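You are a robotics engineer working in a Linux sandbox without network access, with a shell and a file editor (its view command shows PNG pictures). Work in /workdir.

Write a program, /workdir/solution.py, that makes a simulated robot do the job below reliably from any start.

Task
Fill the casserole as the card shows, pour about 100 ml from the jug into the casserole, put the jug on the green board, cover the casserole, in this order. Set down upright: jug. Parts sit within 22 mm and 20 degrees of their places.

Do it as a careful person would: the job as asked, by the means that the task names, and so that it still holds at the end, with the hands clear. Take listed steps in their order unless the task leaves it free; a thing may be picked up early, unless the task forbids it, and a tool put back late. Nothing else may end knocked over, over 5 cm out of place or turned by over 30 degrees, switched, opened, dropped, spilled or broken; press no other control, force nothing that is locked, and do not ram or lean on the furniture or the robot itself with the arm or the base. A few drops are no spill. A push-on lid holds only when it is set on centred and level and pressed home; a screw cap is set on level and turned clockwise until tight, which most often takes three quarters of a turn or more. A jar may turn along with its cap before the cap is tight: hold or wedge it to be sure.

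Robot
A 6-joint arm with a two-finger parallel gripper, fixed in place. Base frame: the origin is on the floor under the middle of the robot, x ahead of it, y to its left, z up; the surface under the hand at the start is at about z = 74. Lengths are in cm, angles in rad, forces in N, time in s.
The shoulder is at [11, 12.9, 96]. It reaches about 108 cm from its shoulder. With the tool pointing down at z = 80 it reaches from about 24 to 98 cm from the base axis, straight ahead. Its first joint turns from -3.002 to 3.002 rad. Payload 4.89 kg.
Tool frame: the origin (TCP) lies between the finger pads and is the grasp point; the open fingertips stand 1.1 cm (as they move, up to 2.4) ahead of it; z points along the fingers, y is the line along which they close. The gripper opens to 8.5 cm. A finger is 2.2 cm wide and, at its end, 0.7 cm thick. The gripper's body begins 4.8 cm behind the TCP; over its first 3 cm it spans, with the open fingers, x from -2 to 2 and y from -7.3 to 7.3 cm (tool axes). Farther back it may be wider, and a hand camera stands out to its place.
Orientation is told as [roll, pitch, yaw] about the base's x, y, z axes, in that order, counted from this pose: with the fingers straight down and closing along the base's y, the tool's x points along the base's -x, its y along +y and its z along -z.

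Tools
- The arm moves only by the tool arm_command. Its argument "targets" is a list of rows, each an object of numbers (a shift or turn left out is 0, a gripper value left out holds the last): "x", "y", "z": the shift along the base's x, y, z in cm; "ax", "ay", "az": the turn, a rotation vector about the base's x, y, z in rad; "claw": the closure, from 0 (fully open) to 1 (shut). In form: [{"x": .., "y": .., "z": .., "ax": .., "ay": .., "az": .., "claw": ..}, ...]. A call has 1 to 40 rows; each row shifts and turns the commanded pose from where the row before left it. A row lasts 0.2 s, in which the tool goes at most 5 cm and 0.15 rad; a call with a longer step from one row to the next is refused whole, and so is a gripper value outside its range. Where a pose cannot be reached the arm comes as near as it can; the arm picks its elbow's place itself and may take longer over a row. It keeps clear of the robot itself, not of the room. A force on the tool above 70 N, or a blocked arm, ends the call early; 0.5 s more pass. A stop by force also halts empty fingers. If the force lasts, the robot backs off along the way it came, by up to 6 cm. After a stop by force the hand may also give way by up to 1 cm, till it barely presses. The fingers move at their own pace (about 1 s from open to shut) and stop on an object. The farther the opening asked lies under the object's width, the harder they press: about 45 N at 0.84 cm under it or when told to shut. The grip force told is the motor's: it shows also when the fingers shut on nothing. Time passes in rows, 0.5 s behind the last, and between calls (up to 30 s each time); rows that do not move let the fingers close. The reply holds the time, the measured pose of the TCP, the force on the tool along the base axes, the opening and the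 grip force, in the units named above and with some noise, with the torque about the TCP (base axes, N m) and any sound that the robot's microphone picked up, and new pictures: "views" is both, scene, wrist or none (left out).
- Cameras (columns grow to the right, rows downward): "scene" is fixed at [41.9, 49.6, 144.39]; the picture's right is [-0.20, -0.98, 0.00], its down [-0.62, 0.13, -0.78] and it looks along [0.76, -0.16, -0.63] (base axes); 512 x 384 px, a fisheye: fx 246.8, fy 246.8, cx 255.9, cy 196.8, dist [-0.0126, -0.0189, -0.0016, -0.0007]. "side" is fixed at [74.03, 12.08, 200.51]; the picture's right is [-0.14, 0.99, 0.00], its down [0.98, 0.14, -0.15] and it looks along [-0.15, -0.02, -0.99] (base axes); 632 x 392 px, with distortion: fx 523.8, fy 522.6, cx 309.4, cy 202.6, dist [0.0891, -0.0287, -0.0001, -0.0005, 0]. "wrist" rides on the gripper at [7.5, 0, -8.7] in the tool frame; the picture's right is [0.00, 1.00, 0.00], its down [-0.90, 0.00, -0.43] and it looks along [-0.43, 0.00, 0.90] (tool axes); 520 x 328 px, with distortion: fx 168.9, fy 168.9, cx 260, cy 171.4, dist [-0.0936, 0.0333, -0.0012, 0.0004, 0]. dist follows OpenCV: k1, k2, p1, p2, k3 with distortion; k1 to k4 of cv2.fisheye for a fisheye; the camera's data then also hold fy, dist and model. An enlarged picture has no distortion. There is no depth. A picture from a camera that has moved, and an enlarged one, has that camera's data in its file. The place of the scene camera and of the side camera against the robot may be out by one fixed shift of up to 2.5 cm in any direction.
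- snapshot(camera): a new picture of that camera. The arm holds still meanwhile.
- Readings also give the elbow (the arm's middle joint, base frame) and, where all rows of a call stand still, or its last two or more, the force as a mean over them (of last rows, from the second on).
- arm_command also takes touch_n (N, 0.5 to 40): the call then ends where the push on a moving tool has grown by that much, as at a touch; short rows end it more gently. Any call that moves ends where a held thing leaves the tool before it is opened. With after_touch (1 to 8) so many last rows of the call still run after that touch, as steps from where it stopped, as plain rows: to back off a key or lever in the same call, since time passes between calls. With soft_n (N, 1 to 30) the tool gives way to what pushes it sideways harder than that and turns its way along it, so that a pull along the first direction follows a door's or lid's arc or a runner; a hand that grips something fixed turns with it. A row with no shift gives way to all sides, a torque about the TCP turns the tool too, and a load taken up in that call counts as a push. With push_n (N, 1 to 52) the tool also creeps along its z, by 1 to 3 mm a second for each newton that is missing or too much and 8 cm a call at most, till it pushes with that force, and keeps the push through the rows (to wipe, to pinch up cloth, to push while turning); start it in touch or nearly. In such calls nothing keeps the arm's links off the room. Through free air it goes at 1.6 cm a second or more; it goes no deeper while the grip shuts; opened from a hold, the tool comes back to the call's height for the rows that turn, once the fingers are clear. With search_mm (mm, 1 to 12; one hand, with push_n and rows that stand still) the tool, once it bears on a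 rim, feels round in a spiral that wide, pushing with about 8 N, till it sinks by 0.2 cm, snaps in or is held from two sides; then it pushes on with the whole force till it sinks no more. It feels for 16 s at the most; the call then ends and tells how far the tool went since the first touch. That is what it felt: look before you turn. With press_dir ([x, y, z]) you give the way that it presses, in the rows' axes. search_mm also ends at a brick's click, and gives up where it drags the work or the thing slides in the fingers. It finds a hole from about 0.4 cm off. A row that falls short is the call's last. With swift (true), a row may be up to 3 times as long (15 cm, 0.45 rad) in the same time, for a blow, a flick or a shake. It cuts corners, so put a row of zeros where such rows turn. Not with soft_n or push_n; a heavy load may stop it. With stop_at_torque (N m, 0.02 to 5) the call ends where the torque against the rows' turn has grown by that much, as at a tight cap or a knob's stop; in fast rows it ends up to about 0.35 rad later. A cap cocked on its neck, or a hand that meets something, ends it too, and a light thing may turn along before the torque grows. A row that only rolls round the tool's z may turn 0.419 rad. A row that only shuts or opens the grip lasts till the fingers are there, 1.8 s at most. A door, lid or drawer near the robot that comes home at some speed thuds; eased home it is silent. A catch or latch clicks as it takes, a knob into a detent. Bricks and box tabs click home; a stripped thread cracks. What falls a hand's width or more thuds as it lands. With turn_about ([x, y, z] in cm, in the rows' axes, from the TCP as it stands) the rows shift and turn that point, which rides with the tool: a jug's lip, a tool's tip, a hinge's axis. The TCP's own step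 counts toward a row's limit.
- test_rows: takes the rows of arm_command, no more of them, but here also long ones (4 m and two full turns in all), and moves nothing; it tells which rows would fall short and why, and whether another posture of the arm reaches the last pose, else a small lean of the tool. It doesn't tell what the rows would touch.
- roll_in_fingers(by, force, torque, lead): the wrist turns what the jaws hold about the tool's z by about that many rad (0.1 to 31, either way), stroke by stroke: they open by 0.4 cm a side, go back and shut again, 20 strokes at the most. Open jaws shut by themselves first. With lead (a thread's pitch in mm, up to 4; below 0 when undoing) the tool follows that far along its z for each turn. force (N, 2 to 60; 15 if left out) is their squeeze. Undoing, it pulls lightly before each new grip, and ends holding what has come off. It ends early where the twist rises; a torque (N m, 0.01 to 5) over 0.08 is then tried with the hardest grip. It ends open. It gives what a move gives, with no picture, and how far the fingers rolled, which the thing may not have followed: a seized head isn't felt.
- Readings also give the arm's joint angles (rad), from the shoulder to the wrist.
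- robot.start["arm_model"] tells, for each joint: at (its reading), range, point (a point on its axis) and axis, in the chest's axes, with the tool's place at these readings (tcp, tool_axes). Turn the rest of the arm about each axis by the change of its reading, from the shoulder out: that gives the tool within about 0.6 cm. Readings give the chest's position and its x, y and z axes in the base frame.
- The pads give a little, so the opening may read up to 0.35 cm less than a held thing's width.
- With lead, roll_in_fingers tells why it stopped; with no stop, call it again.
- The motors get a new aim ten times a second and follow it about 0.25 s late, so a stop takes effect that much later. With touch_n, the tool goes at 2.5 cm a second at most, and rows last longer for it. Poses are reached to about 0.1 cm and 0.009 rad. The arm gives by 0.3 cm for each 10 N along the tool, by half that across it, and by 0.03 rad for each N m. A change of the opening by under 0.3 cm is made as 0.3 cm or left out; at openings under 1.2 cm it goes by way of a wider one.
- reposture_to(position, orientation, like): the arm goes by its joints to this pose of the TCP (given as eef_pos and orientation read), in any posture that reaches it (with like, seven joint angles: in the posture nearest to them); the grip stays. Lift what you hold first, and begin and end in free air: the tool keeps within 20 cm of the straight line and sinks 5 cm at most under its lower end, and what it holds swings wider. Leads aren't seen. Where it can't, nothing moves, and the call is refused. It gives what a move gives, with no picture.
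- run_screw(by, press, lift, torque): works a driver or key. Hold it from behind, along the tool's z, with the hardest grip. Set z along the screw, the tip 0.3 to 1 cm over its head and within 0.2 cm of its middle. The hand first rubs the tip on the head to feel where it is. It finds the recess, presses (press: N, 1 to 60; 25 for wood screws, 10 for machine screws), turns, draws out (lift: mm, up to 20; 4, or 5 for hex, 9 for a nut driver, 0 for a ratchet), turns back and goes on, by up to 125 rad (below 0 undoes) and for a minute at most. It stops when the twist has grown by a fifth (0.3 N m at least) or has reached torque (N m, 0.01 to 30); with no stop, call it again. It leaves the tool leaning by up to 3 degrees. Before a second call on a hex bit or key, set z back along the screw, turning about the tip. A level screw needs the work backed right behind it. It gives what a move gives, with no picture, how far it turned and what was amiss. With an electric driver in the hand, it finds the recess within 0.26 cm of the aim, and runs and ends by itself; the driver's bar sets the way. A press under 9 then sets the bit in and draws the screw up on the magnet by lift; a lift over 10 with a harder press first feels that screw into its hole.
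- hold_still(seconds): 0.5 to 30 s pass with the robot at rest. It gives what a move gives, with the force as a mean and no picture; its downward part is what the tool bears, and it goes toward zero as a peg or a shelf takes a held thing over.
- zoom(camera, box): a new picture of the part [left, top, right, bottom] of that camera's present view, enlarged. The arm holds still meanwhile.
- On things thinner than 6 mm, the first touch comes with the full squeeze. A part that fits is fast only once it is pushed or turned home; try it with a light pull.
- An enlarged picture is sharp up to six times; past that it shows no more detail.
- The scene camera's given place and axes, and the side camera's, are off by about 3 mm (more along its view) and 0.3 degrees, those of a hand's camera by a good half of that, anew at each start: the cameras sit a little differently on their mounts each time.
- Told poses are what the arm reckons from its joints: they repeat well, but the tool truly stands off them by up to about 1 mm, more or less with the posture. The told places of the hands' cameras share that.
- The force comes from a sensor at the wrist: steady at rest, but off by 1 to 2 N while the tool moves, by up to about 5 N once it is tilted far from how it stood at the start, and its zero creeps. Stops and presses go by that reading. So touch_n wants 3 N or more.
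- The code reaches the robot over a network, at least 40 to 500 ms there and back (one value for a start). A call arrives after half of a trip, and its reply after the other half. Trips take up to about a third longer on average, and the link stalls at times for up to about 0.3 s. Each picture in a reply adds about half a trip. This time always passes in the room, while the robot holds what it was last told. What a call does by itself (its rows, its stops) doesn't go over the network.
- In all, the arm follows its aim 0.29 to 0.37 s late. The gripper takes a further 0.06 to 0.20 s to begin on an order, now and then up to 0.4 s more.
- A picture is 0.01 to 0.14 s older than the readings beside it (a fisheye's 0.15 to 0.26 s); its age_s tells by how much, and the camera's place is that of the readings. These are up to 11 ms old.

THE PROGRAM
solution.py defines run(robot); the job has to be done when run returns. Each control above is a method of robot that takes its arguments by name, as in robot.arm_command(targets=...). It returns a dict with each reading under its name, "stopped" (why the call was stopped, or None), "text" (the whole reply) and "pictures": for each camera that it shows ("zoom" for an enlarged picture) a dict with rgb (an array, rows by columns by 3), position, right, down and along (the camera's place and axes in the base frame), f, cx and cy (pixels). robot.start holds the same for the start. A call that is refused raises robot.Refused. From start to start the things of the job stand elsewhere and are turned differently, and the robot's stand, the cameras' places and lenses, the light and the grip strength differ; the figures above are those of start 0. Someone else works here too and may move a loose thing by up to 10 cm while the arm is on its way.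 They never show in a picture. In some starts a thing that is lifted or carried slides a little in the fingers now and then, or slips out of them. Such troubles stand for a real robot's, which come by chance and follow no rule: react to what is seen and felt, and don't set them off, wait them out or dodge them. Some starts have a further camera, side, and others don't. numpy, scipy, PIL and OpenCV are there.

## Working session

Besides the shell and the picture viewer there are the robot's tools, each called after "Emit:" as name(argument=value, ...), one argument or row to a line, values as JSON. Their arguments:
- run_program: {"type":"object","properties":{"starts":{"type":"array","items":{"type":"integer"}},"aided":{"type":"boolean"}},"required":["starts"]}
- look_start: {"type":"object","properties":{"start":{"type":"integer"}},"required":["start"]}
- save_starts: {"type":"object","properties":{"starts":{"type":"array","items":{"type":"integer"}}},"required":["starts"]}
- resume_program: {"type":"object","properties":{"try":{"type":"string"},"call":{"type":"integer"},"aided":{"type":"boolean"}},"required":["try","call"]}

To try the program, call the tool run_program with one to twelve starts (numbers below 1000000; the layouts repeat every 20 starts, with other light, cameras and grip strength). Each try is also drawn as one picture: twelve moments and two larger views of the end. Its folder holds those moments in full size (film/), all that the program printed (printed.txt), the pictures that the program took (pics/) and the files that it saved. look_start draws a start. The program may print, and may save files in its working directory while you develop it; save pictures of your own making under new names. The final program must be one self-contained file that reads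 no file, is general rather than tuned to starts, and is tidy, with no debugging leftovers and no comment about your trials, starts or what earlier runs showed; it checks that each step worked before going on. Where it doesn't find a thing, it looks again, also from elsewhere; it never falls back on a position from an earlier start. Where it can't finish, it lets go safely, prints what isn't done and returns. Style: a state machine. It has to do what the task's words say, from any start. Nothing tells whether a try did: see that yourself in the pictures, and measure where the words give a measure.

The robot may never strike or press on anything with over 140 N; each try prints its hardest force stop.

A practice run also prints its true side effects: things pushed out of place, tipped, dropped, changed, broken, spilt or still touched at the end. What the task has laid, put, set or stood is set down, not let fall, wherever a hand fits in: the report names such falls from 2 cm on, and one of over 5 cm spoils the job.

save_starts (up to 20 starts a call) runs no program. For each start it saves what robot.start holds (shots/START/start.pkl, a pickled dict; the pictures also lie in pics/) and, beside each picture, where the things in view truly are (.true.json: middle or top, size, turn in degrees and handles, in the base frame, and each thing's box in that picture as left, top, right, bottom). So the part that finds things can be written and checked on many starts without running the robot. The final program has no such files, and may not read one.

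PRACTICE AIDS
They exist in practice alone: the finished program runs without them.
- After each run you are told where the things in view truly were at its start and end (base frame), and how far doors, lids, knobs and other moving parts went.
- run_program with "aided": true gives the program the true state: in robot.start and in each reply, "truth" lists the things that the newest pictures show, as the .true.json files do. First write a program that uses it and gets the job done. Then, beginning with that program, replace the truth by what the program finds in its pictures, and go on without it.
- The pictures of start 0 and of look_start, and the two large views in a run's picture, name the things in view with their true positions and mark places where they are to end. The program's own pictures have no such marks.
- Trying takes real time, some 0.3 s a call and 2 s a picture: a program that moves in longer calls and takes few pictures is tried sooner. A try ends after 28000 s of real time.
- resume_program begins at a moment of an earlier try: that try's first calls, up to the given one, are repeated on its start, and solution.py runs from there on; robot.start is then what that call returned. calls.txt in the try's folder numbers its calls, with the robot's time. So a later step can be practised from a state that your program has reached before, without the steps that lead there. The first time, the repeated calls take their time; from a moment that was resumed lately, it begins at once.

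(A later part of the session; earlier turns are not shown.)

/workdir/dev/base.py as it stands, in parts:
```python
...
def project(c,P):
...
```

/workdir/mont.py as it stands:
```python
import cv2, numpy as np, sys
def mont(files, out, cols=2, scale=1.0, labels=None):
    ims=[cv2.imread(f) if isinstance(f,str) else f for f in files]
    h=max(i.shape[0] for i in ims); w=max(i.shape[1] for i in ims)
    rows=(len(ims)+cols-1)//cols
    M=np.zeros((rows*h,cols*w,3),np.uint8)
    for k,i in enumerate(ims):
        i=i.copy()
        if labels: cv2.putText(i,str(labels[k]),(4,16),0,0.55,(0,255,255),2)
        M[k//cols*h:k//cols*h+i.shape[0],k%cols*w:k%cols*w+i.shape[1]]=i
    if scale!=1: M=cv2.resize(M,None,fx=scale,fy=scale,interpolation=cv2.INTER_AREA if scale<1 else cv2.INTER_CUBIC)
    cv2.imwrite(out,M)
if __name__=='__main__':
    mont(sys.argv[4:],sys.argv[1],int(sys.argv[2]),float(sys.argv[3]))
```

Emit:
run_program(
  starts=[0,1,2,3,4,5,6,7,8,9],
  aided=true,
)

```text
start 0: the program ran to its end; ended at 25 s after 10 calls; force stops 0; side effects: none; picture: runs/004_start0/film.png
truly, at the start (base frame, cm): casserole middle [69.1, 12.6, 78.3], turned -93.0 degrees; seared beef joint middle [66.6, -20.4, 76.7], turned 19.0 degrees; seared beef joint middle [79.1, -16.9, 76.7], turned 13.0 degrees; carrot chunk middle [70.8, -46.9, 76.2], turned 73.0 degrees; carrot chunk middle [76.9, -45.2, 76.2], turned 19.0 degrees; carrot chunk middle [83.1, -43.5, 76.2], turned 159.0 degrees; carrot chunk middle [89.2, -41.8, 76.2], turned 68.0 degrees; carrot chunk middle [69.1, -40.9, 76.2], turned 61.0 degrees; potato half middle [67.4, -34.8, 76.0], turned 107.0 degrees; potato half middle [73.5, -33.1, 76.0], turned -163.0 degrees;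 potato half middle [79.7, -31.4, 76.0], turned 131.0 degrees; potato half middle [85.9, -29.6, 76.0], turned 52.0 degrees; potato half middle [87.6, -35.7, 76.0], turned 122.0 degrees; peeled shallot middle [75.2, -39.1, 76.4], turned 22.0 degrees; peeled shallot middle [81.4, -37.4, 76.4], turned 103.0 degrees; carrot round middle [65.6, -28.3, 75.4], turned 129.0 degrees
truly, at the end (base frame, cm): casserole middle [69.1, 12.6, 78.3], turned -93.0 degrees; seared beef joint middle [66.6, -20.4, 76.7], turned 19.0 degrees; seared beef joint middle [79.1, -16.9, 76.7], turned 13.0 degrees; carrot chunk middle [70.8, -46.9, 76.2], turned 73.0 degrees; carrot chunk middle [76.9, -45.2, 76.2], turned 19.0 degrees; carrot chunk middle [83.1, -43.5, 76.2], turned 159.0 degrees; carrot chunk middle [89.2, -41.8, 76.2], turned 68.0 degrees; carrot chunk middle [69.1, -40.9, 76.2], turned 61.0 degrees; potato half middle [67.4, -34.8, 76.0], turned 107.0 degrees; potato half middle [73.5, -33.1, 76.0], turned -163.0 degrees; potato half middle [79.7, -31.4, 76.0], turned 131.0 degrees; potato half middle [85.9, -29.6, 76.0], turned 52.0 degrees; potato half middle [87.6, -35.7, 76.0], turned 122.0 degrees; peeled shallot middle [75.2, -39.1, 76.4], turned 22.0 degrees; peeled shallot middle [81.4, -37.4, 76.4], turned 103.0 degrees; carrot round middle [65.6, -28.3, 75.4], turned 129.0 degrees
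[ 7.47959306e+00 -6.71888451e-03 -8.80753896e+00] [[ 5.19905161e-04 -9.02434453e-01 -4.31038310e-01]
 [ 1.00000776e+00  1.06070457e-03 -1.06099814e-03]
 [ 1.39740993e-03 -4.30991975e-01  9.02366145e-01]]

start 1: the program ran to its end; ended at 20 s after 10 calls; force stops 0; side effects: none; picture: runs/004_start1/film.png
truly, at the start (base frame, cm): casserole middle [62.4, 13.7, 78.3], turned -81.0 degrees; seared beef joint middle [41.8, -12.8, 76.7], turned -8.0 degrees; seared beef joint middle [54.5, -15.4, 76.7], turned -14.0 degrees; carrot chunk middle [33.4, -38.3, 76.2], turned 45.0 degrees; carrot chunk middle [39.7, -39.6, 76.2], turned -8.0 degrees; carrot chunk middle [45.9, -40.9, 76.2], turned 132.0 degrees; carrot chunk middle [52.2, -42.2, 76.2], turned 41.0 degrees; carrot chunk middle [34.6, -32.1, 76.2], turned 34.0 degrees; potato half middle [35.9, -26.0, 76.0], turned 80.0 degrees; potato half middle [42.2, -27.2, 76.0], turned 170.0 degrees; potato half middle [48.5, -28.5, 76.0], turned 104.0 degrees; potato half middle [54.7, -29.8, 76.0], turned 24.0 degrees; potato half middle [53.5, -36.0, 76.0], turned 95.0 degrees; peeled shallot middle [40.9, -33.4, 76.4], turned -5.0 degrees; peeled shallot middle [47.2, -34.7, 76.4], turned 76.0 degrees; carrot round middle [37.3, -19.4, 75.4], turned 102.0 degrees
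truly, at the end (base frame, cm): casserole middle [62.4, 13.7, 78.3], turned -81.0 degrees; seared beef joint middle [41.8, -12.8, 76.7], turned -8.0 degrees; seared beef joint middle [54.5, -15.4, 76.7], turned -14.0 degrees; carrot chunk middle [33.4, -38.3, 76.2], turned 45.0 degrees; carrot chunk middle [39.7, -39.6, 76.2], turned -8.0 degrees; carrot chunk middle [45.9, -40.9, 76.2], turned 132.0 degrees; carrot chunk middle [52.2, -42.2, 76.2], turned 41.0 degrees; carrot chunk middle [34.6, -32.1, 76.2], turned 34.0 degrees; potato half middle [35.9, -26.0, 76.0], turned 80.0 degrees; potato half middle [42.2, -27.2, 76.0], turned 170.0 degrees; potato half middle [48.5, -28.5, 76.0], turned 104.0 degrees; potato half middle [54.7, -29.8, 76.0], turned 24.0 degrees; potato half middle [53.5, -36.0, 76.0], turned 95.0 degrees; peeled shallot middle [40.9, -33.4, 76.4], turned -5.0 degrees; peeled shallot middle [47.2, -34.7, 76.4], turned 76.0 degrees; carrot round middle [37.3, -19.4, 75.4], turned 102.0 degrees
[ 7.50702576  0.03894548 -8.82518824] [[ 6.29850140e-04 -9.03009175e-01 -4.29657394e-01]
 [ 9.99958646e-01  7.75449919e-04  2.08783162e-05]
 [ 3.98877454e-04 -4.29599102e-01  9.03065121e-01]]

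start 2: the program ran to its end; ended at 19 s after 10 calls; force stops 0; side effects: none; picture: runs/004_start2/film.png
truly, at the start (base frame, cm): casserole middle [66.0, -45.1, 78.3], turned -134.0 degrees; seared beef joint middle [23.8, -88.5, 76.7], turned 110.0 degrees; seared beef joint middle [20.1, -76.0, 76.7], turned 104.0 degrees; carrot chunk middle [50.3, -83.9, 76.2], turned 163.0 degrees; carrot chunk middle [48.5, -77.7, 76.2], turned 110.0 degrees; carrot chunk middle [46.7, -71.6, 76.2], turned -110.0 degrees; carrot chunk middle [44.9, -65.5, 76.2], turned 159.0 degrees; carrot chunk middle [44.3, -85.7, 76.2], turned 152.0 degrees; potato half middle [38.2, -87.4, 76.0], turned -162.0 degrees; potato half middle [36.4, -81.3, 76.0], turned -72.0 degrees; potato half middle [34.6, -75.2, 76.0], turned -138.0 degrees; potato half middle [32.8, -69.0, 76.0], turned 142.0 degrees; potato half middle [38.8, -67.2, 76.0], turned -147.0 degrees; peeled shallot middle [42.4, -79.5, 76.4], turned 113.0 degrees; peeled shallot middle [40.6, -73.4, 76.4], turned -166.0 degrees; carrot round middle [31.8, -89.3, 75.4], turned -140.0 degrees
truly, at the end (base frame, cm): casserole middle [66.0, -45.1, 78.3], turned -134.0 degrees; seared beef joint middle [23.8, -88.5, 76.7], turned 110.0 degrees; seared beef joint middle [20.1, -76.0, 76.7], turned 104.0 degrees; carrot chunk middle [50.3, -83.9, 76.2], turned 163.0 degrees; carrot chunk middle [48.5, -77.7, 76.2], turned 110.0 degrees; carrot chunk middle [46.7, -71.6, 76.2], turned -110.0 degrees; carrot chunk middle [44.9, -65.5, 76.2], turned 159.0 degrees; carrot chunk middle [44.3, -85.7, 76.2], turned 152.0 degrees; potato half middle [38.2, -87.4, 76.0], turned -162.0 degrees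; potato half middle [36.4, -81.3, 76.0], turned -72.0 degrees; potato half middle [34.6, -75.2, 76.0], turned -138.0 degrees; potato half middle [32.8, -69.0, 76.0], turned 142.0 degrees; potato half middle [38.8, -67.2, 76.0], turned -147.0 degrees; peeled shallot middle [42.4, -79.5, 76.4], turned 113.0 degrees; peeled shallot middle [40.6, -73.4, 76.4], turned -166.0 degrees; carrot round middle [31.8, -89.3, 75.4], turned -140.0 degrees
[ 7.52887977  0.04978444 -8.84522984] [[-1.76200220e-04 -9.02748142e-01 -4.30128974e-01]
 [ 9.99983609e-01 -2.73728180e-04  2.31214125e-04]
 [-3.00271174e-04 -4.30208702e-01  9.02747845e-01]]

start 3: the program ran to its end; ended at 17 s after 10 calls; force stops 0; side effects: none; picture: runs/004_start3/film.png
truly, at the start (base frame, cm): casserole middle [68.6, 18.2, 78.3], turned -92.0 degrees; seared beef joint middle [40.9, -22.3, 76.7], turned 82.0 degrees; seared beef joint middle [43.3, -9.6, 76.7], turned 77.0 degrees; carrot chunk middle [66.6, -30.3, 76.2], turned 136.0 degrees; carrot chunk middle [67.8, -24.1, 76.2], turned 83.0 degrees; carrot chunk middle [68.9, -17.8, 76.2], turned -137.0 degrees; carrot chunk middle [70.1, -11.5, 76.2], turned 132.0 degrees; carrot chunk middle [60.4, -29.2, 76.2], turned 125.0 degrees; potato half middle [54.2, -28.0, 76.0], turned 171.0 degrees; potato half middle [55.4, -21.7, 76.0], turned -99.0 degrees; potato half middle [56.6, -15.4, 76.0], turned -165.0 degrees; potato half middle [57.8, -9.1, 76.0], turned 115.0 degrees; potato half middle [63.9, -10.3, 76.0], turned -174.0 degrees; peeled shallot middle [61.6, -22.9, 76.4], turned 86.0 degrees; peeled shallot middle [62.8, -16.6, 76.4], turned 167.0 degrees; carrot round middle [47.6, -26.8, 75.4],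 turned -167.0 degrees
truly, at the end (base frame, cm): casserole middle [68.6, 18.2, 78.3], turned -92.0 degrees; seared beef joint middle [40.9, -22.3, 76.7], turned 82.0 degrees; seared beef joint middle [43.3, -9.6, 76.7], turned 77.0 degrees; carrot chunk middle [66.6, -30.3, 76.2], turned 136.0 degrees; carrot chunk middle [67.8, -24.1, 76.2], turned 83.0 degrees; carrot chunk middle [68.9, -17.8, 76.2], turned -137.0 degrees; carrot chunk middle [70.1, -11.5, 76.2], turned 132.0 degrees; carrot chunk middle [60.4, -29.2, 76.2], turned 125.0 degrees; potato half middle [54.2, -28.0, 76.0], turned 171.0 degrees; potato half middle [55.4, -21.7, 76.0], turned -99.0 degrees; potato half middle [56.6, -15.4, 76.0], turned -165.0 degrees; potato half middle [57.8, -9.1, 76.0], turned 115.0 degrees; potato half middle [63.9, -10.3, 76.0], turned -174.0 degrees; peeled shallot middle [61.6, -22.9, 76.4], turned 86.0 degrees; peeled shallot middle [62.8, -16.6, 76.4], turned 167.0 degrees; carrot round middle [47.6, -26.8, 75.4], turned -167.0 degrees
[ 7.46933875e+00 -6.48577720e-03 -8.83496104e+00] [[-2.85921788e-04 -9.02314519e-01 -4.30854950e-01]
 [ 1.00000153e+00  3.35754628e-04 -1.60850908e-03]
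 [ 1.70058092e-03 -4.30897767e-01  9.02368536e-01]]

start 4: the program ran to its end; ended at 20 s after 10 calls; force stops 0; side effects: none; picture: runs/004_start4/film.png
truly, at the start (base frame, cm): casserole middle [63.5, -53.6, 78.3], turned -138.0 degrees; seared beef joint middle [13.4, -63.2, 76.7], turned 44.0 degrees; seared beef joint middle [23.3, -54.8, 76.7], turned 38.0 degrees; carrot chunk middle [28.4, -85.6, 76.2], turned 97.0 degrees; carrot chunk middle [33.2, -81.4, 76.2], turned 44.0 degrees; carrot chunk middle [38.1, -77.3, 76.2], turned -176.0 degrees; carrot chunk middle [43.0, -73.2, 76.2], turned 93.0 degrees; carrot chunk middle [24.3, -80.8, 76.2], turned 86.0 degrees; potato half middle [20.2, -76.0, 76.0], turned 132.0 degrees; potato half middle [25.1, -71.8, 76.0], turned -138.0 degrees; potato half middle [29.9, -67.7, 76.0], turned 156.0 degrees; potato half middle [34.8, -63.6, 76.0], turned 76.0 degrees; potato half middle [38.9, -68.4, 76.0], turned 147.0 degrees; peeled shallot middle [29.2, -76.6, 76.4], turned 47.0 degrees; peeled shallot middle [34.0, -72.5, 76.4], turned 128.0 degrees; carrot round middle [15.9, -70.9, 75.4], turned 154.0 degrees
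truly, at the end (base frame, cm): casserole middle [63.5, -53.6, 78.3], turned -138.0 degrees; seared beef joint middle [13.4, -63.2, 76.7], turned 44.0 degrees; seared beef joint middle [23.3, -54.8, 76.7], turned 38.0 degrees; carrot chunk middle [28.4, -85.6, 76.2], turned 97.0 degrees; carrot chunk middle [33.2, -81.4, 76.2], turned 44.0 degrees; carrot chunk middle [38.1, -77.3, 76.2], turned -176.0 degrees; carrot chunk middle [43.0, -73.2, 76.2], turned 93.0 degrees; carrot chunk middle [24.3, -80.8, 76.2], turned 86.0 degrees; potato half middle [20.2, -76.0, 76.0], turned 132.0 degrees; potato half middle [25.1, -71.8, 76.0], turned -138.0 degrees; potato half middle [29.9, -67.7, 76.0], turned 156.0 degrees; potato half middle [34.8, -63.6, 76.0], turned 76.0 degrees; potato half middle [38.9, -68.4, 76.0], turned 147.0 degrees; peeled shallot middle [29.2, -76.6, 76.4], turned 47.0 degrees; peeled shallot middle [34.0, -72.5, 76.4], turned 128.0 degrees; carrot round middle [15.9, -70.9, 75.4], turned 154.0 degrees
[ 7.45563804  0.05376534 -8.79983924] [[ 9.45866505e-04 -9.02640945e-01 -4.30381638e-01]
 [ 9.99990473e-01  4.38894292e-04  1.12110772e-03]
 [-8.00143462e-04 -4.30407473e-01  9.02629962e-01]]

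start 5: the program ran to its end; ended at 17 s after 10 calls; force stops 0; side effects: none; picture: runs/004_start5/film.png
truly, at the start (base frame, cm): casserole middle [67.1, 8.9, 78.3], turned -93.0 degrees; seared beef joint middle [90.8, -41.6, 76.7], turned -162.0 degrees; seared beef joint middle [78.2, -45.0, 76.7], turned -167.0 degrees; carrot chunk middle [86.9, -15.0, 76.2], turned -108.0 degrees; carrot chunk middle [80.7, -16.7, 76.2], turned -161.0 degrees; carrot chunk middle [74.5, -18.4, 76.2], turned -22.0 degrees; carrot chunk middle [68.3, -20.0, 76.2], turned -112.0 degrees; carrot chunk middle [88.5, -21.1, 76.2], turned -120.0 degrees; potato half middle [90.1, -27.2, 76.0], turned -74.0 degrees; potato half middle [84.0, -28.9, 76.0], turned 17.0 degrees; potato half middle [77.8, -30.5, 76.0], turned -49.0 degrees; potato half middle [71.6, -32.2, 76.0], turned -129.0 degrees; potato half middle [70.0, -26.1, 76.0], turned -58.0 degrees; peeled shallot middle [82.3, -22.8, 76.4], turned -158.0 degrees; peeled shallot middle [76.1, -24.4, 76.4], turned -78.0 degrees; carrot round middle [91.9, -33.7, 75.4], turned -52.0 degrees
truly, at the end (base frame, cm): casserole middle [67.1, 8.9, 78.3], turned -93.0 degrees; seared beef joint middle [90.8, -41.6, 76.7], turned -162.0 degrees; seared beef joint middle [78.2, -45.0, 76.7], turned -167.0 degrees; carrot chunk middle [86.9, -15.0, 76.2], turned -108.0 degrees; carrot chunk middle [80.7, -16.7, 76.2], turned -161.0 degrees; carrot chunk middle [74.5, -18.4, 76.2], turned -22.0 degrees; carrot chunk middle [68.3, -20.0, 76.2], turned -112.0 degrees; carrot chunk middle [88.5, -21.1, 76.2], turned -120.0 degrees; potato half middle [90.1, -27.2, 76.0], turned -74.0 degrees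; potato half middle [84.0, -28.9, 76.0], turned 17.0 degrees; potato half middle [77.8, -30.5, 76.0], turned -49.0 degrees; potato half middle [71.6, -32.2, 76.0], turned -129.0 degrees; potato half middle [70.0, -26.1, 76.0], turned -58.0 degrees; peeled shallot middle [82.3, -22.8, 76.4], turned -158.0 degrees; peeled shallot middle [76.1, -24.4, 76.4], turned -78.0 degrees; carrot round middle [91.9, -33.7, 75.4], turned -52.0 degrees
[ 7.55311414 -0.00929995 -8.84028169] [[-1.78965498e-03 -9.02590443e-01 -4.30489500e-01]
 [ 9.99916164e-01 -2.51649728e-03  9.54270373e-04]
 [-1.90069058e-03 -4.30528163e-01  9.02628794e-01]]

start 6: the program ran to its end; ended at 21 s after 10 calls; force stops 0; side effects: none; picture: runs/004_start6/film.png
truly, at the start (base frame, cm): casserole middle [70.2, 15.5, 78.3], turned -89.0 degrees; seared beef joint middle [60.3, -38.6, 76.7], turned 175.0 degrees; seared beef joint middle [47.4, -36.9, 76.7], turned 170.0 degrees; carrot chunk middle [66.9, -12.6, 76.2], turned -131.0 degrees; carrot chunk middle [60.6, -11.7, 76.2], turned 176.0 degrees; carrot chunk middle [54.3, -10.9, 76.2], turned -45.0 degrees; carrot chunk middle [47.9, -10.0, 76.2], turned -135.0 degrees; carrot chunk middle [66.1, -18.8, 76.2], turned -142.0 degrees; potato half middle [65.2, -25.1, 76.0], turned -97.0 degrees; potato half middle [58.9, -24.2, 76.0], turned -6.0 degrees; potato half middle [52.5, -23.3, 76.0], turned -72.0 degrees; potato half middle [46.2, -22.5, 76.0], turned -152.0 degrees; potato half middle [47.1, -16.2, 76.0], turned -81.0 degrees; peeled shallot middle [59.7, -18.0, 76.4], turned 179.0 degrees; peeled shallot middle [53.4, -17.1, 76.4], turned -101.0 degrees; carrot round middle [64.3, -31.7, 75.4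], turned -74.0 degrees
truly, at the end (base frame, cm): casserole middle [70.2, 15.5, 78.3], turned -89.0 degrees; seared beef joint middle [60.3, -38.6, 76.7], turned 175.0 degrees; seared beef joint middle [47.4, -36.9, 76.7], turned 170.0 degrees; carrot chunk middle [66.9, -12.6, 76.2], turned -131.0 degrees; carrot chunk middle [60.6, -11.7, 76.2], turned 176.0 degrees; carrot chunk middle [54.3, -10.9, 76.2], turned -45.0 degrees; carrot chunk middle [47.9, -10.0, 76.2], turned -135.0 degrees; carrot chunk middle [66.1, -18.8, 76.2], turned -142.0 degrees; potato half middle [65.2, -25.1, 76.0], turned -97.0 degrees; potato half middle [58.9, -24.2, 76.0], turned -6.0 degrees; potato half middle [52.5, -23.3, 76.0], turned -72.0 degrees; potato half middle [46.2, -22.5, 76.0], turned -152.0 degrees; potato half middle [47.1, -16.2, 76.0], turned -81.0 degrees; peeled shallot middle [59.7, -18.0, 76.4], turned 179.0 degrees; peeled shallot middle [53.4, -17.1, 76.4], turned -101.0 degrees; carrot round middle [64.3, -31.7, 75.4], turned -74.0 degrees
[ 7.53178517 -0.02560887 -8.81508119] [[ 6.92816149e-04 -9.02582055e-01 -4.30550002e-01]
 [ 1.00002198e+00  3.27842459e-04  9.21544125e-04]
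 [-8.01387234e-04 -4.30495698e-01  9.02562905e-01]]

start 7: the program ran to its end; ended at 22 s after 10 calls; force stops 0; side effects: none; picture: runs/004_start7/film.png
truly, at the start (base frame, cm): casserole middle [69.7, 15.0, 78.3], turned -88.0 degrees; seared beef joint middle [52.6, -20.9, 76.7], turned 25.0 degrees; seared beef joint middle [64.7, -16.0, 76.7], turned 20.0 degrees; carrot chunk middle [59.8, -46.8, 76.2], turned 79.0 degrees; carrot chunk middle [65.7, -44.4, 76.2], turned 26.0 degrees; carrot chunk middle [71.6, -42.0, 76.2], turned 165.0 degrees; carrot chunk middle [77.6, -39.6, 76.2], turned 75.0 degrees; carrot chunk middle [57.4, -40.9, 76.2], turned 67.0 degrees; potato half middle [55.0, -35.1, 76.0], turned 113.0 degrees; potato half middle [61.0, -32.7, 76.0], turned -156.0 degrees; potato half middle [66.9, -30.3, 76.0], turned 138.0 degrees; potato half middle [72.8, -27.9, 76.0], turned 58.0 degrees; potato half middle [75.2, -33.7, 76.0], turned 129.0 degrees; peeled shallot middle [63.3, -38.5, 76.4], turned 29.0 degrees; peeled shallot middle [69.3, -36.1, 76.4], turned 109.0 degrees; carrot round middle [52.5, -28.9, 75.4], turned 135.0 degrees
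truly, at the end (base frame, cm): casserole middle [69.7, 15.0, 78.3], turned -88.0 degrees; seared beef joint middle [52.6, -20.9, 76.7], turned 25.0 degrees; seared beef joint middle [64.7, -16.0, 76.7], turned 20.0 degrees; carrot chunk middle [59.8, -46.8, 76.2], turned 79.0 degrees; carrot chunk middle [65.7, -44.4, 76.2], turned 26.0 degrees; carrot chunk middle [71.6, -42.0, 76.2], turned 165.0 degrees; carrot chunk middle [77.6, -39.6, 76.2], turned 75.0 degrees; carrot chunk middle [57.4, -40.9, 76.2], turned 67.0 degrees; potato half middle [55.0, -35.1, 76.0], turned 113.0 degrees; potato half middle [61.0, -32.7, 76.0], turned -156.0 degrees; potato half middle [66.9, -30.3, 76.0], turned 138.0 degrees; potato half middle [72.8, -27.9, 76.0], turned 58.0 degrees; potato half middle [75.2, -33.7, 76.0], turned 129.0 degrees; peeled shallot middle [63.3, -38.5, 76.4], turned 29.0 degrees; peeled shallot middle [69.3, -36.1, 76.4], turned 109.0 degrees; carrot round middle [52.5, -28.9, 75.4], turned 135.0 degrees
[ 7.55744599e+00 -7.70688922e-03 -8.80490492e+00] [[ 2.09522879e-05 -9.01746143e-01 -4.31990280e-01]
 [ 9.99953264e-01 -6.16981830e-04  1.14980124e-03]
 [-1.29986449e-03 -4.32003985e-01  9.01837328e-01]]

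start 8: the program ran to its end; ended at 22 s after 10 calls; force stops 0; side effects: none; picture: runs/004_start8/film.png
truly, at the start (base frame, cm): casserole middle [62.4, -50.6, 78.3], turned -137.0 degrees; seared beef joint middle [21.1, -53.9, 76.7], turned -15.0 degrees; seared beef joint middle [33.5, -57.9, 76.7], turned -20.0 degrees; carrot chunk middle [10.0, -78.4, 76.2], turned 39.0 degrees; carrot chunk middle [16.1, -80.4, 76.2], turned -14.0 degrees; carrot chunk middle [22.2, -82.3, 76.2], turned 125.0 degrees; carrot chunk middle [28.3, -84.3, 76.2], turned 35.0 degrees; carrot chunk middle [11.9, -72.4, 76.2], turned 28.0 degrees; potato half middle [13.8, -66.4, 76.0], turned 73.0 degrees; potato half middle [19.9, -68.4, 76.0], turned 164.0 degrees; potato half middle [26.0, -70.3, 76.0], turned 98.0 degrees; potato half middle [32.1, -72.3, 76.0], turned 18.0 degrees; potato half middle [30.2, -78.3, 76.0], turned 89.0 degrees; peeled shallot middle [18.0, -74.4, 76.4], turned -11.0 degrees; peeled shallot middle [24.1, -76.3, 76.4], turned 69.0 degrees; carrot round middle [15.9, -60.0, 75.4], turned 96.0 degrees
truly, at the end (base frame, cm): casserole middle [62.4, -50.6, 78.3], turned -137.0 degrees; seared beef joint middle [21.1, -53.9, 76.7], turned -15.0 degrees; seared beef joint middle [33.5, -57.9, 76.7], turned -20.0 degrees; carrot chunk middle [10.0, -78.4, 76.2], turned 39.0 degrees; carrot chunk middle [16.1, -80.4, 76.2], turned -14.0 degrees; carrot chunk middle [22.2, -82.3, 76.2], turned 125.0 degrees; carrot chunk middle [28.3, -84.3, 76.2], turned 35.0 degrees; carrot chunk middle [11.9, -72.4, 76.2], turned 28.0 degrees; potato half middle [13.8, -66.4, 76.0], turned 73.0 degrees; potato half middle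 [19.9, -68.4, 76.0], turned 164.0 degrees; potato half middle [26.0, -70.3, 76.0], turned 98.0 degrees; potato half middle [32.1, -72.3, 76.0], turned 18.0 degrees; potato half middle [30.2, -78.3, 76.0], turned 89.0 degrees; peeled shallot middle [18.0, -74.4, 76.4], turned -11.0 degrees; peeled shallot middle [24.1, -76.3, 76.4], turned 69.0 degrees; carrot round middle [15.9, -60.0, 75.4], turned 96.0 degrees
[ 7.49954937 -0.06378    -8.84516203] [[ 3.42986921e-04 -9.02134614e-01 -4.31732168e-01]
 [ 1.00005852e+00  5.69148240e-04 -3.94275363e-04]
 [ 4.99427740e-04 -4.31596320e-01  9.02066283e-01]]

start 9: the program ran to its end; ended at 22 s after 10 calls; force stops 0; side effects: none; picture: runs/004_start9/film.png
truly, at the start (base frame, cm): casserole middle [61.6, -42.9, 78.3], turned -138.0 degrees; seared beef joint middle [33.2, -48.3, 76.7], turned -44.0 degrees; seared beef joint middle [42.1, -57.8, 76.7], turned -49.0 degrees; carrot chunk middle [11.5, -64.1, 76.2], turned 10.0 degrees; carrot chunk middle [15.9, -68.8, 76.2], turned -44.0 degrees; carrot chunk middle [20.2, -73.5, 76.2], turned 96.0 degrees; carrot chunk middle [24.6, -78.2, 76.2], turned 6.0 degrees; carrot chunk middle [16.2, -59.9, 76.2], turned -2.0 degrees; potato half middle [20.8, -55.6, 76.0], turned 44.0 degrees; potato half middle [25.1, -60.3, 76.0], turned 134.0 degrees; potato half middle [29.5, -65.0, 76.0], turned 69.0 degrees; potato half middle [33.8, -69.7, 76.0], turned -11.0 degrees; potato half middle [29.2, -73.9, 76.0], turned 59.0 degrees; peeled shallot middle [20.5, -64.6, 76.4], turned -41.0 degrees; peeled shallot middle [24.9, -69.2, 76.4], turned 40.0 degrees; carrot round middle [25.7, -51.0, 75.4], turned 66.0 degrees
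truly, at the end (base frame, cm): casserole middle [61.6, -42.9, 78.3], turned -138.0 degrees; seared beef joint middle [33.2, -48.3, 76.7], turned -44.0 degrees; seared beef joint middle [42.1, -57.8, 76.7], turned -49.0 degrees; carrot chunk middle [11.5, -64.1, 76.2], turned 10.0 degrees; carrot chunk middle [15.9, -68.8, 76.2], turned -44.0 degrees; carrot chunk middle [20.2, -73.5, 76.2], turned 96.0 degrees; carrot chunk middle [24.6, -78.2, 76.2], turned 6.0 degrees; carrot chunk middle [16.2, -59.9, 76.2], turned -2.0 degrees; potato half middle [20.8, -55.6, 76.0], turned 44.0 degrees; potato half middle [25.1, -60.3, 76.0], turned 134.0 degrees; potato half middle [29.5, -65.0, 76.0], turned 69.0 degrees; potato half middle [33.8, -69.7, 76.0], turned -11.0 degrees; potato half middle [29.2, -73.9, 76.0], turned 59.0 degrees; peeled shallot middle [20.5, -64.6, 76.4], turned -41.0 degrees; peeled shallot middle [24.9, -69.2, 76.4], turned 40.0 degrees; carrot round middle [25.7, -51.0, 75.4], turned 66.0 degrees
[ 7.54143316 -0.02185758 -8.78000046] [[-4.35602600e-04 -9.01774916e-01 -4.32134588e-01]
 [ 1.00007921e+00 -8.33356925e-04  5.21814029e-04]
 [-8.00385203e-04 -4.32101234e-01  9.01808664e-01]]
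```

```bash
cd /workdir; python3 -c "
from mont import *
import pickle
D=[pickle.load(open(f'runs/004_start{i}/data.pkl','rb')) for i in range(10)]
b=lambda p:p['rgb'][...,::-1]
mont([b(d['card'])[50:270,110:420] for d in D],'v/a.png',5,1.0,list(range(10)))
mont([b(D[i][k]) for i in (1,4,9) for k in ('survey0','survey1','survey2')],'v/b.png',3,1.0)
"
```

```text
(no output)
```

View /workdir/v/a.png

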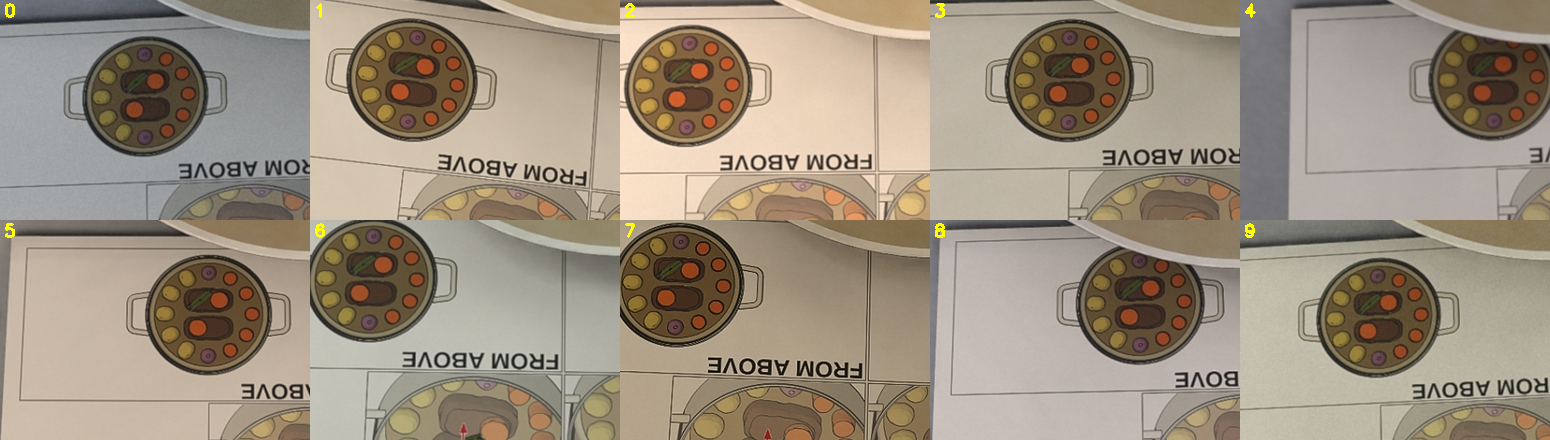

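View /workdir/v/b.png

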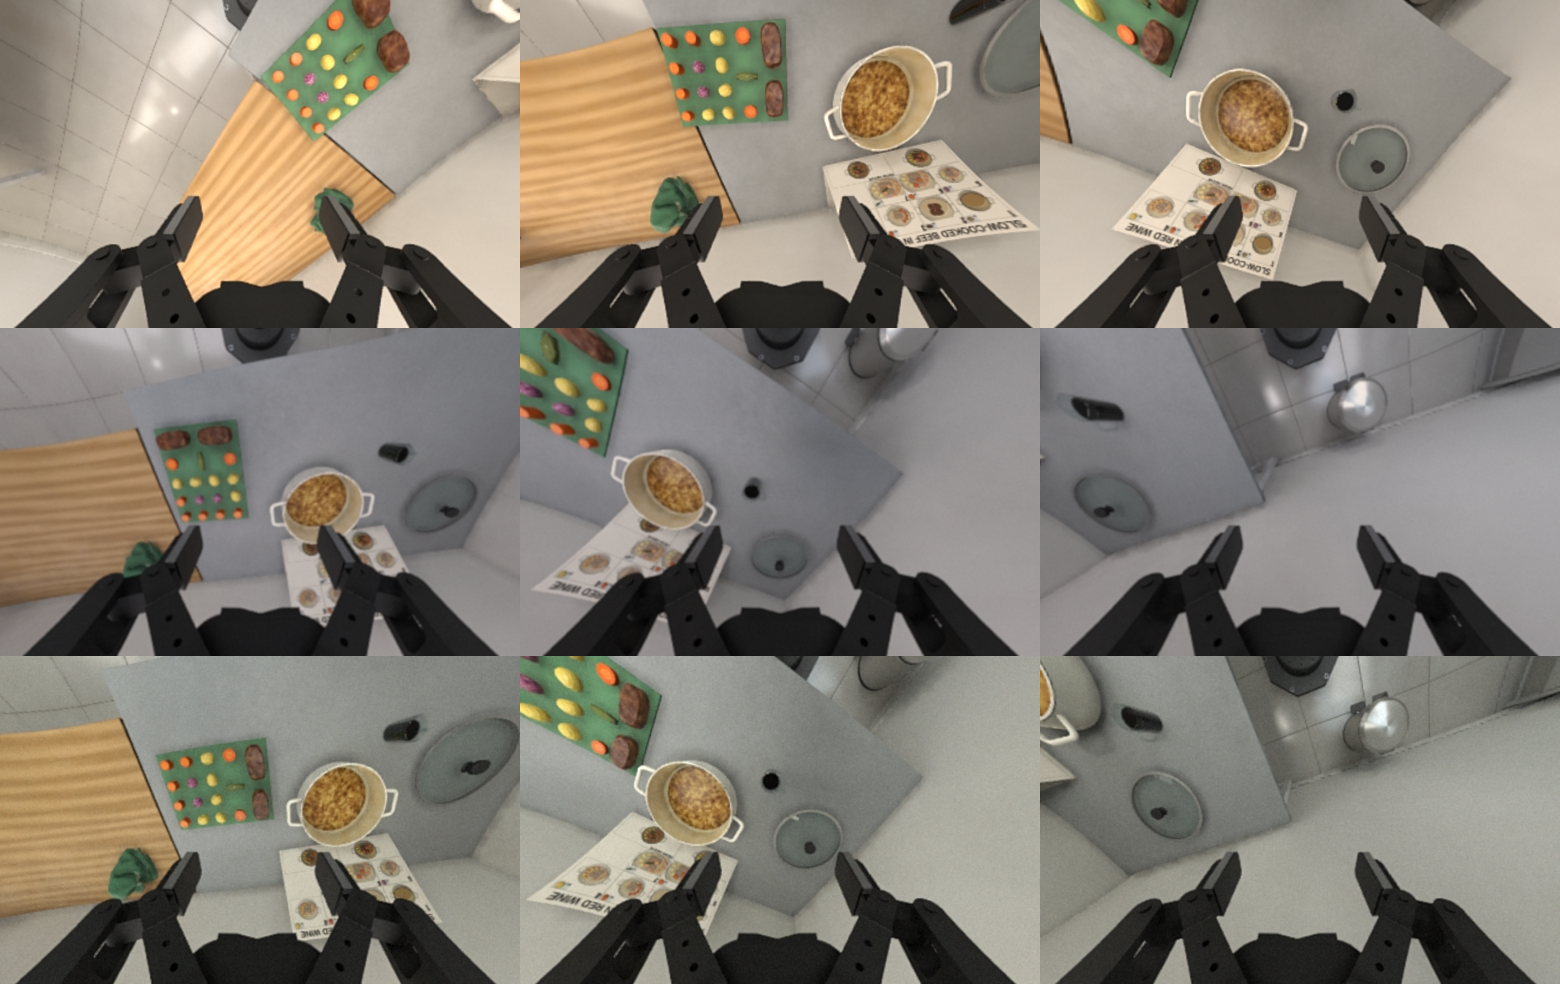

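```bash
cd /workdir; cat > dev/t1.py <<'E'
import sys; sys.path[:0]=['dev','.']
from base import *
from mont import *
D=[pickle.load(open(f'runs/004_start{i}/data.pkl','rb')) for i in range(10)]
np.set_printoptions(precision=2,suppress=True,linewidth=200)
ims=[]
for i,d in enumerate(D):
    p=d['board']; im=cv2.GaussianBlur(p['rgb'],(0,0),1.5).astype(float)+4
    pot=[t for t in d['truth'] if t['name']=='casserole'][0]
    q=d['pot']; a=np.linspace(0,6.28,60); c=np.array(pot['centre'])
    y=np.radians(pot['yaw']+90); a=y+np.linspace(1.9,4.4,30)
    u=project(q,np.c_[c[0]+19*np.cos(a),c[1]+19*np.sin(a),74+0*a]).astype(int); u=u[(u[:,1]>0)&(u[:,1]<328)&(u[:,0]>0)&(u[:,0]<520)]
    g=np.median(q['rgb'][u[:,1],u[:,0]],0)+4
    L=np.log(im/g); F=np.dstack([L[...,0]-L[...,1],L[...,2]-L[...,1],L.mean(2)])
    out={}
    for t in d['truth']:
        if t['name']=='casserole': continue
        u=project(p,t['centre'][:2]+[t['foot_top_z'][1]]).astype(int)
        if 0<u[1]<328: out.setdefault(t['name'][:9],[]).append(F[u[1],u[0]])
    gm=(F[...,0]<-0.15)&(F[...,1]<-0.1)
    print(i,g,'board',np.median(F[gm],0),*[f'{k} {np.median(v,0)}' for k,v in out.items()])
    if i in(0,3,7,8):
        ims+=[p['rgb'][...,::-1],np.clip(np.dstack([F[...,1]*150+160,F[...,2]*100+128,F[...,0]*150+100]),0,255).astype(np.uint8)]
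mont(ims,'v/a.png',4,1.0)
E
python3 dev/t1.py
```

```text
0 [143. 153. 166.] board [-0.29 -0.24 -0.34] seared be [ 0.37 -0.18 -0.58] carrot ch [ 0.53 -0.5  -0.07] potato ha [ 0.13 -0.52  0.26] peeled sh [0.4  0.22 0.01] carrot ro [ 0.5  -0.43  0.1 ]
1 [152.5 146.  137.5] board [-0.29 -0.25 -0.35] seared be [ 0.35 -0.2  -0.55] carrot ch [ 0.6  -0.74 -0.13] potato ha [ 0.11 -0.59  0.26] peeled sh [ 0.47  0.28 -0.07] carrot ro [ 0.44 -0.38  0.11]
2 [149.5 139.  130. ] board [-0.29 -0.25 -0.2 ] seared be [ 0.37 -0.21 -0.42] carrot ch [ 0.4  -0.49  0.12] potato ha [ 0.01 -0.55  0.35] peeled sh [0.43 0.26 0.12] carrot ro [ 0.45 -0.56  0.06]
3 [143. 141. 136.] board [-0.3  -0.25 -0.33] carrot ch [ 0.54 -0.54  0.01] potato ha [ 0.13 -0.61  0.26] peeled sh [0.42 0.24 0.02] carrot ro [ 0.6  -0.73 -0.1 ]
4 [127.5 128.  132.5] board [-0.27 -0.25 -0.41] seared be [ 0.36 -0.15 -0.62] carrot ch [ 0.58 -0.54 -0.12] potato ha [ 0.14 -0.61  0.18] peeled sh [ 0.45  0.25 -0.13] carrot ro [ 0.64 -0.73 -0.24]
5 [131.  125.5 121. ] board [-0.28 -0.26 -0.31] seared be [ 0.28 -0.13 -0.53] carrot ch [ 0.54 -0.52  0.03] potato ha [ 0.12 -0.59  0.28] peeled sh [0.44 0.25 0.02] carrot ro [ 0.55 -0.45 -0.15]
6 [136.  142.5 142.5] board [-0.29 -0.25 -0.37] seared be [ 0.36 -0.18 -0.59] carrot ch [ 0.58 -0.56 -0.04] potato ha [ 0.14 -0.61  0.2 ] peeled sh [ 0.44  0.25 -0.04] carrot ro [ 0.58 -0.54 -0.1 ]
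7 [129. 122. 110.] board [-0.29 -0.26 -0.34] seared be [ 0.37 -0.23 -0.55] carrot ch [ 0.59 -0.65 -0.16] potato ha [ 0.12 -0.62  0.22] peeled sh [ 0.51  0.3  -0.15] carrot ro [ 0.42 -0.33  0.17]
8 [126.5 125.5 130. ] board [-0.29 -0.25 -0.33] seared be [ 0.33 -0.13 -0.55] carrot ch [ 0.61 -0.64 -0.11] potato ha [ 0.14 -0.61  0.23] peeled sh [ 0.43  0.24 -0.06] carrot ro [ 0.52 -0.45  0.08]
9 [132.  133.5 127. ] board [-0.29 -0.25 -0.42] seared be [ 0.4  -0.19 -0.74] carrot ch [ 0.59 -0.65 -0.2 ] potato ha [ 0.13 -0.6   0.13] peeled sh [ 0.43  0.25 -0.16] carrot ro [ 0.42 -0.31  0.14]
```

View /workdir/v/a.png

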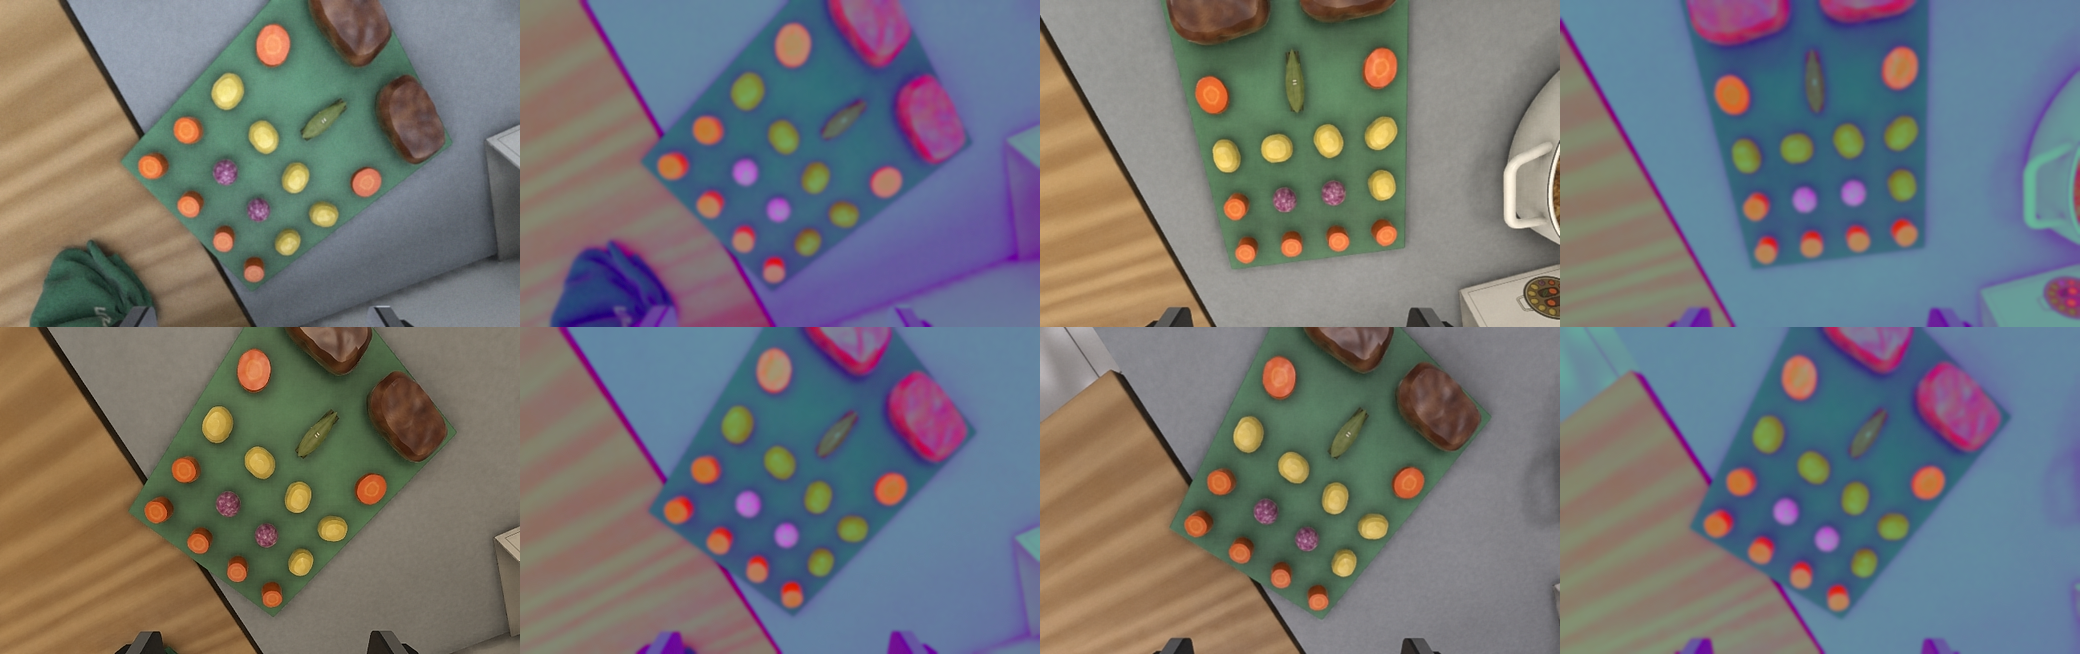

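```bash
cd /workdir; cat >> dev/base.py <<'E'
def load(f):
    import json
    c=json.load(open(f[:-4]+'.json')); c['rgb']=cv2.imread(f)[...,::-1].copy()
    for k in ('position','right','down','along'): c[k]=np.array(c[k])
    return c
E
cat > dev/t2.py <<'E'
import sys; sys.path[:0]=['dev','.']
from base import *
from mont import *
from scipy.optimize import least_squares
np.set_printoptions(precision=2,suppress=True,linewidth=200)
d='runs/003_start0/pics/'
top=load(d+'016_zoom.png'); side=load(d+'024_zoom.png')
def px(x,y,ox,oy,x0,y0): return np.array([((x-ox)+.5)/3.5-.5+x0,((y-oy)+.5)/3.5-.5+y0])
T=lambda x,y:px(x,y,0,840,130,20); S=lambda x,y:px(x,y,910,840,130,0)
a=np.linspace(0,2*np.pi,720)
def circ(c,x,y,z,r): return project(c,np.c_[x+r*np.cos(a),y+r*np.sin(a),z+0*a])
def ext(u): return np.array([u[:,0].min(),u[:,0].max(),u[:,1].min(),u[:,1].max()])
def res(q):
    x,y,zl,ri,zt,ro,zb=q
    r=[]
    e=ext(circ(top,x,y,zl,ri)); r+=[e[0]-T(163,0)[0],e[1]-T(548,0)[0],e[3]-T(0,1389)[1]]
    e=ext(circ(top,x,y,zb,ri)); r+=[0.3*(e[2]-T(0,996)[1])*0]
    e=ext(circ(side,x,y,zl,ri)); r+=[e[0]-S(1077,0)[0],e[1]-S(1468,0)[0],e[2]-S(0,1329)[1],e[3]-S(0,1502)[1]]
    e=ext(circ(side,x,y,zb,ri)); r+=[e[2]-S(0,860)[1]]
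    e=ext(circ(top,x,y,zt,ro)); r+=[e[0]-T(122,0)[0],e[1]-T(585,0)[0],e[3]-T(0,1456)[1]]
    e=ext(circ(side,x,y,zt,ro)); r+=[e[0]-S(1047,0)[0],e[1]-S(1500,0)[0],e[3]-S(0,1648)[1]]
    return r
s=least_squares(res,[53,31,82,2.4,85,2.8,74.5]); print(s.x,s.fun)
x,y,zl,ri,zt,ro,zb=s.x
ims=[]
for c in(top,side):
    im=cv2.resize(np.clip(c['rgb'][...,::-1]*1.5,0,255).astype(np.uint8),None,fx=3,fy=3,interpolation=cv2.INTER_CUBIC)
    for z,r in((zl,ri),(zt,ro),(74,ro),(zb,ri)):
        for u in circ(c,x,y,z,r)[::12]: cv2.circle(im,tuple(np.round(u*3+1).astype(int)),1,(0,0,255),-1)
    ims.append(im[0:750,400:1150])
def ray(c,u): v=c['along']+c['right']*(u[0]-c['cx'])/c['f']+c['down']*(u[1]-c['cy'])/c['f']; return v/np.linalg.norm(v)
def tri(c1,u1,c2,u2):
    A=np.zeros((3,3));b=np.zeros(3)
    for c,u in((c1,u1),(c2,u2)):
        v=ray(c,u);M=np.eye(3)-np.outer(v,v);A+=M;b+=M@c['position']
    return np.linalg.solve(A,b)
P=tri(top,T(735,1240),side,S(1652,1450)); print('handle top corner',P,P[:2]-[x,y])
n=np.array([-(P[1]-y),P[0]-x,0]);n/=np.linalg.norm(n)
for u in (S(1490,1472),S(1610,1475),S(1652,1430),S(1684,1420),S(1618,1200),S(1590,1165),S(1480,1130),S(1560,1504),S(1560,1443)):
    v=ray(side,u);t=(np.array([x,y,0])-side['position'])@n/(v@n);Q=side['position']+t*v;print(np.hypot(Q[0]-x,Q[1]-y).round(2),(Q[2]-74).round(2))
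mont(ims,'v/a.png',2,1)
E
python3 dev/t2.py
```

```text
[50.72 29.74 81.12  2.43 83.13  2.74 74.58] [ 0.22  0.98 -0.25 -0.   -0.37 -0.75  0.16 -0.16 -0.    0.69  1.07  0.16 -0.67 -1.19 -0.06]
handle top corner [51.22 34.54 81.25] [0.5 4.8]
2.78 7.66
4.32 7.62
4.9 6.96
5.34 6.8
4.63 3.61
4.28 3.1
2.8 2.67
3.66 8.05
3.69 7.21
```

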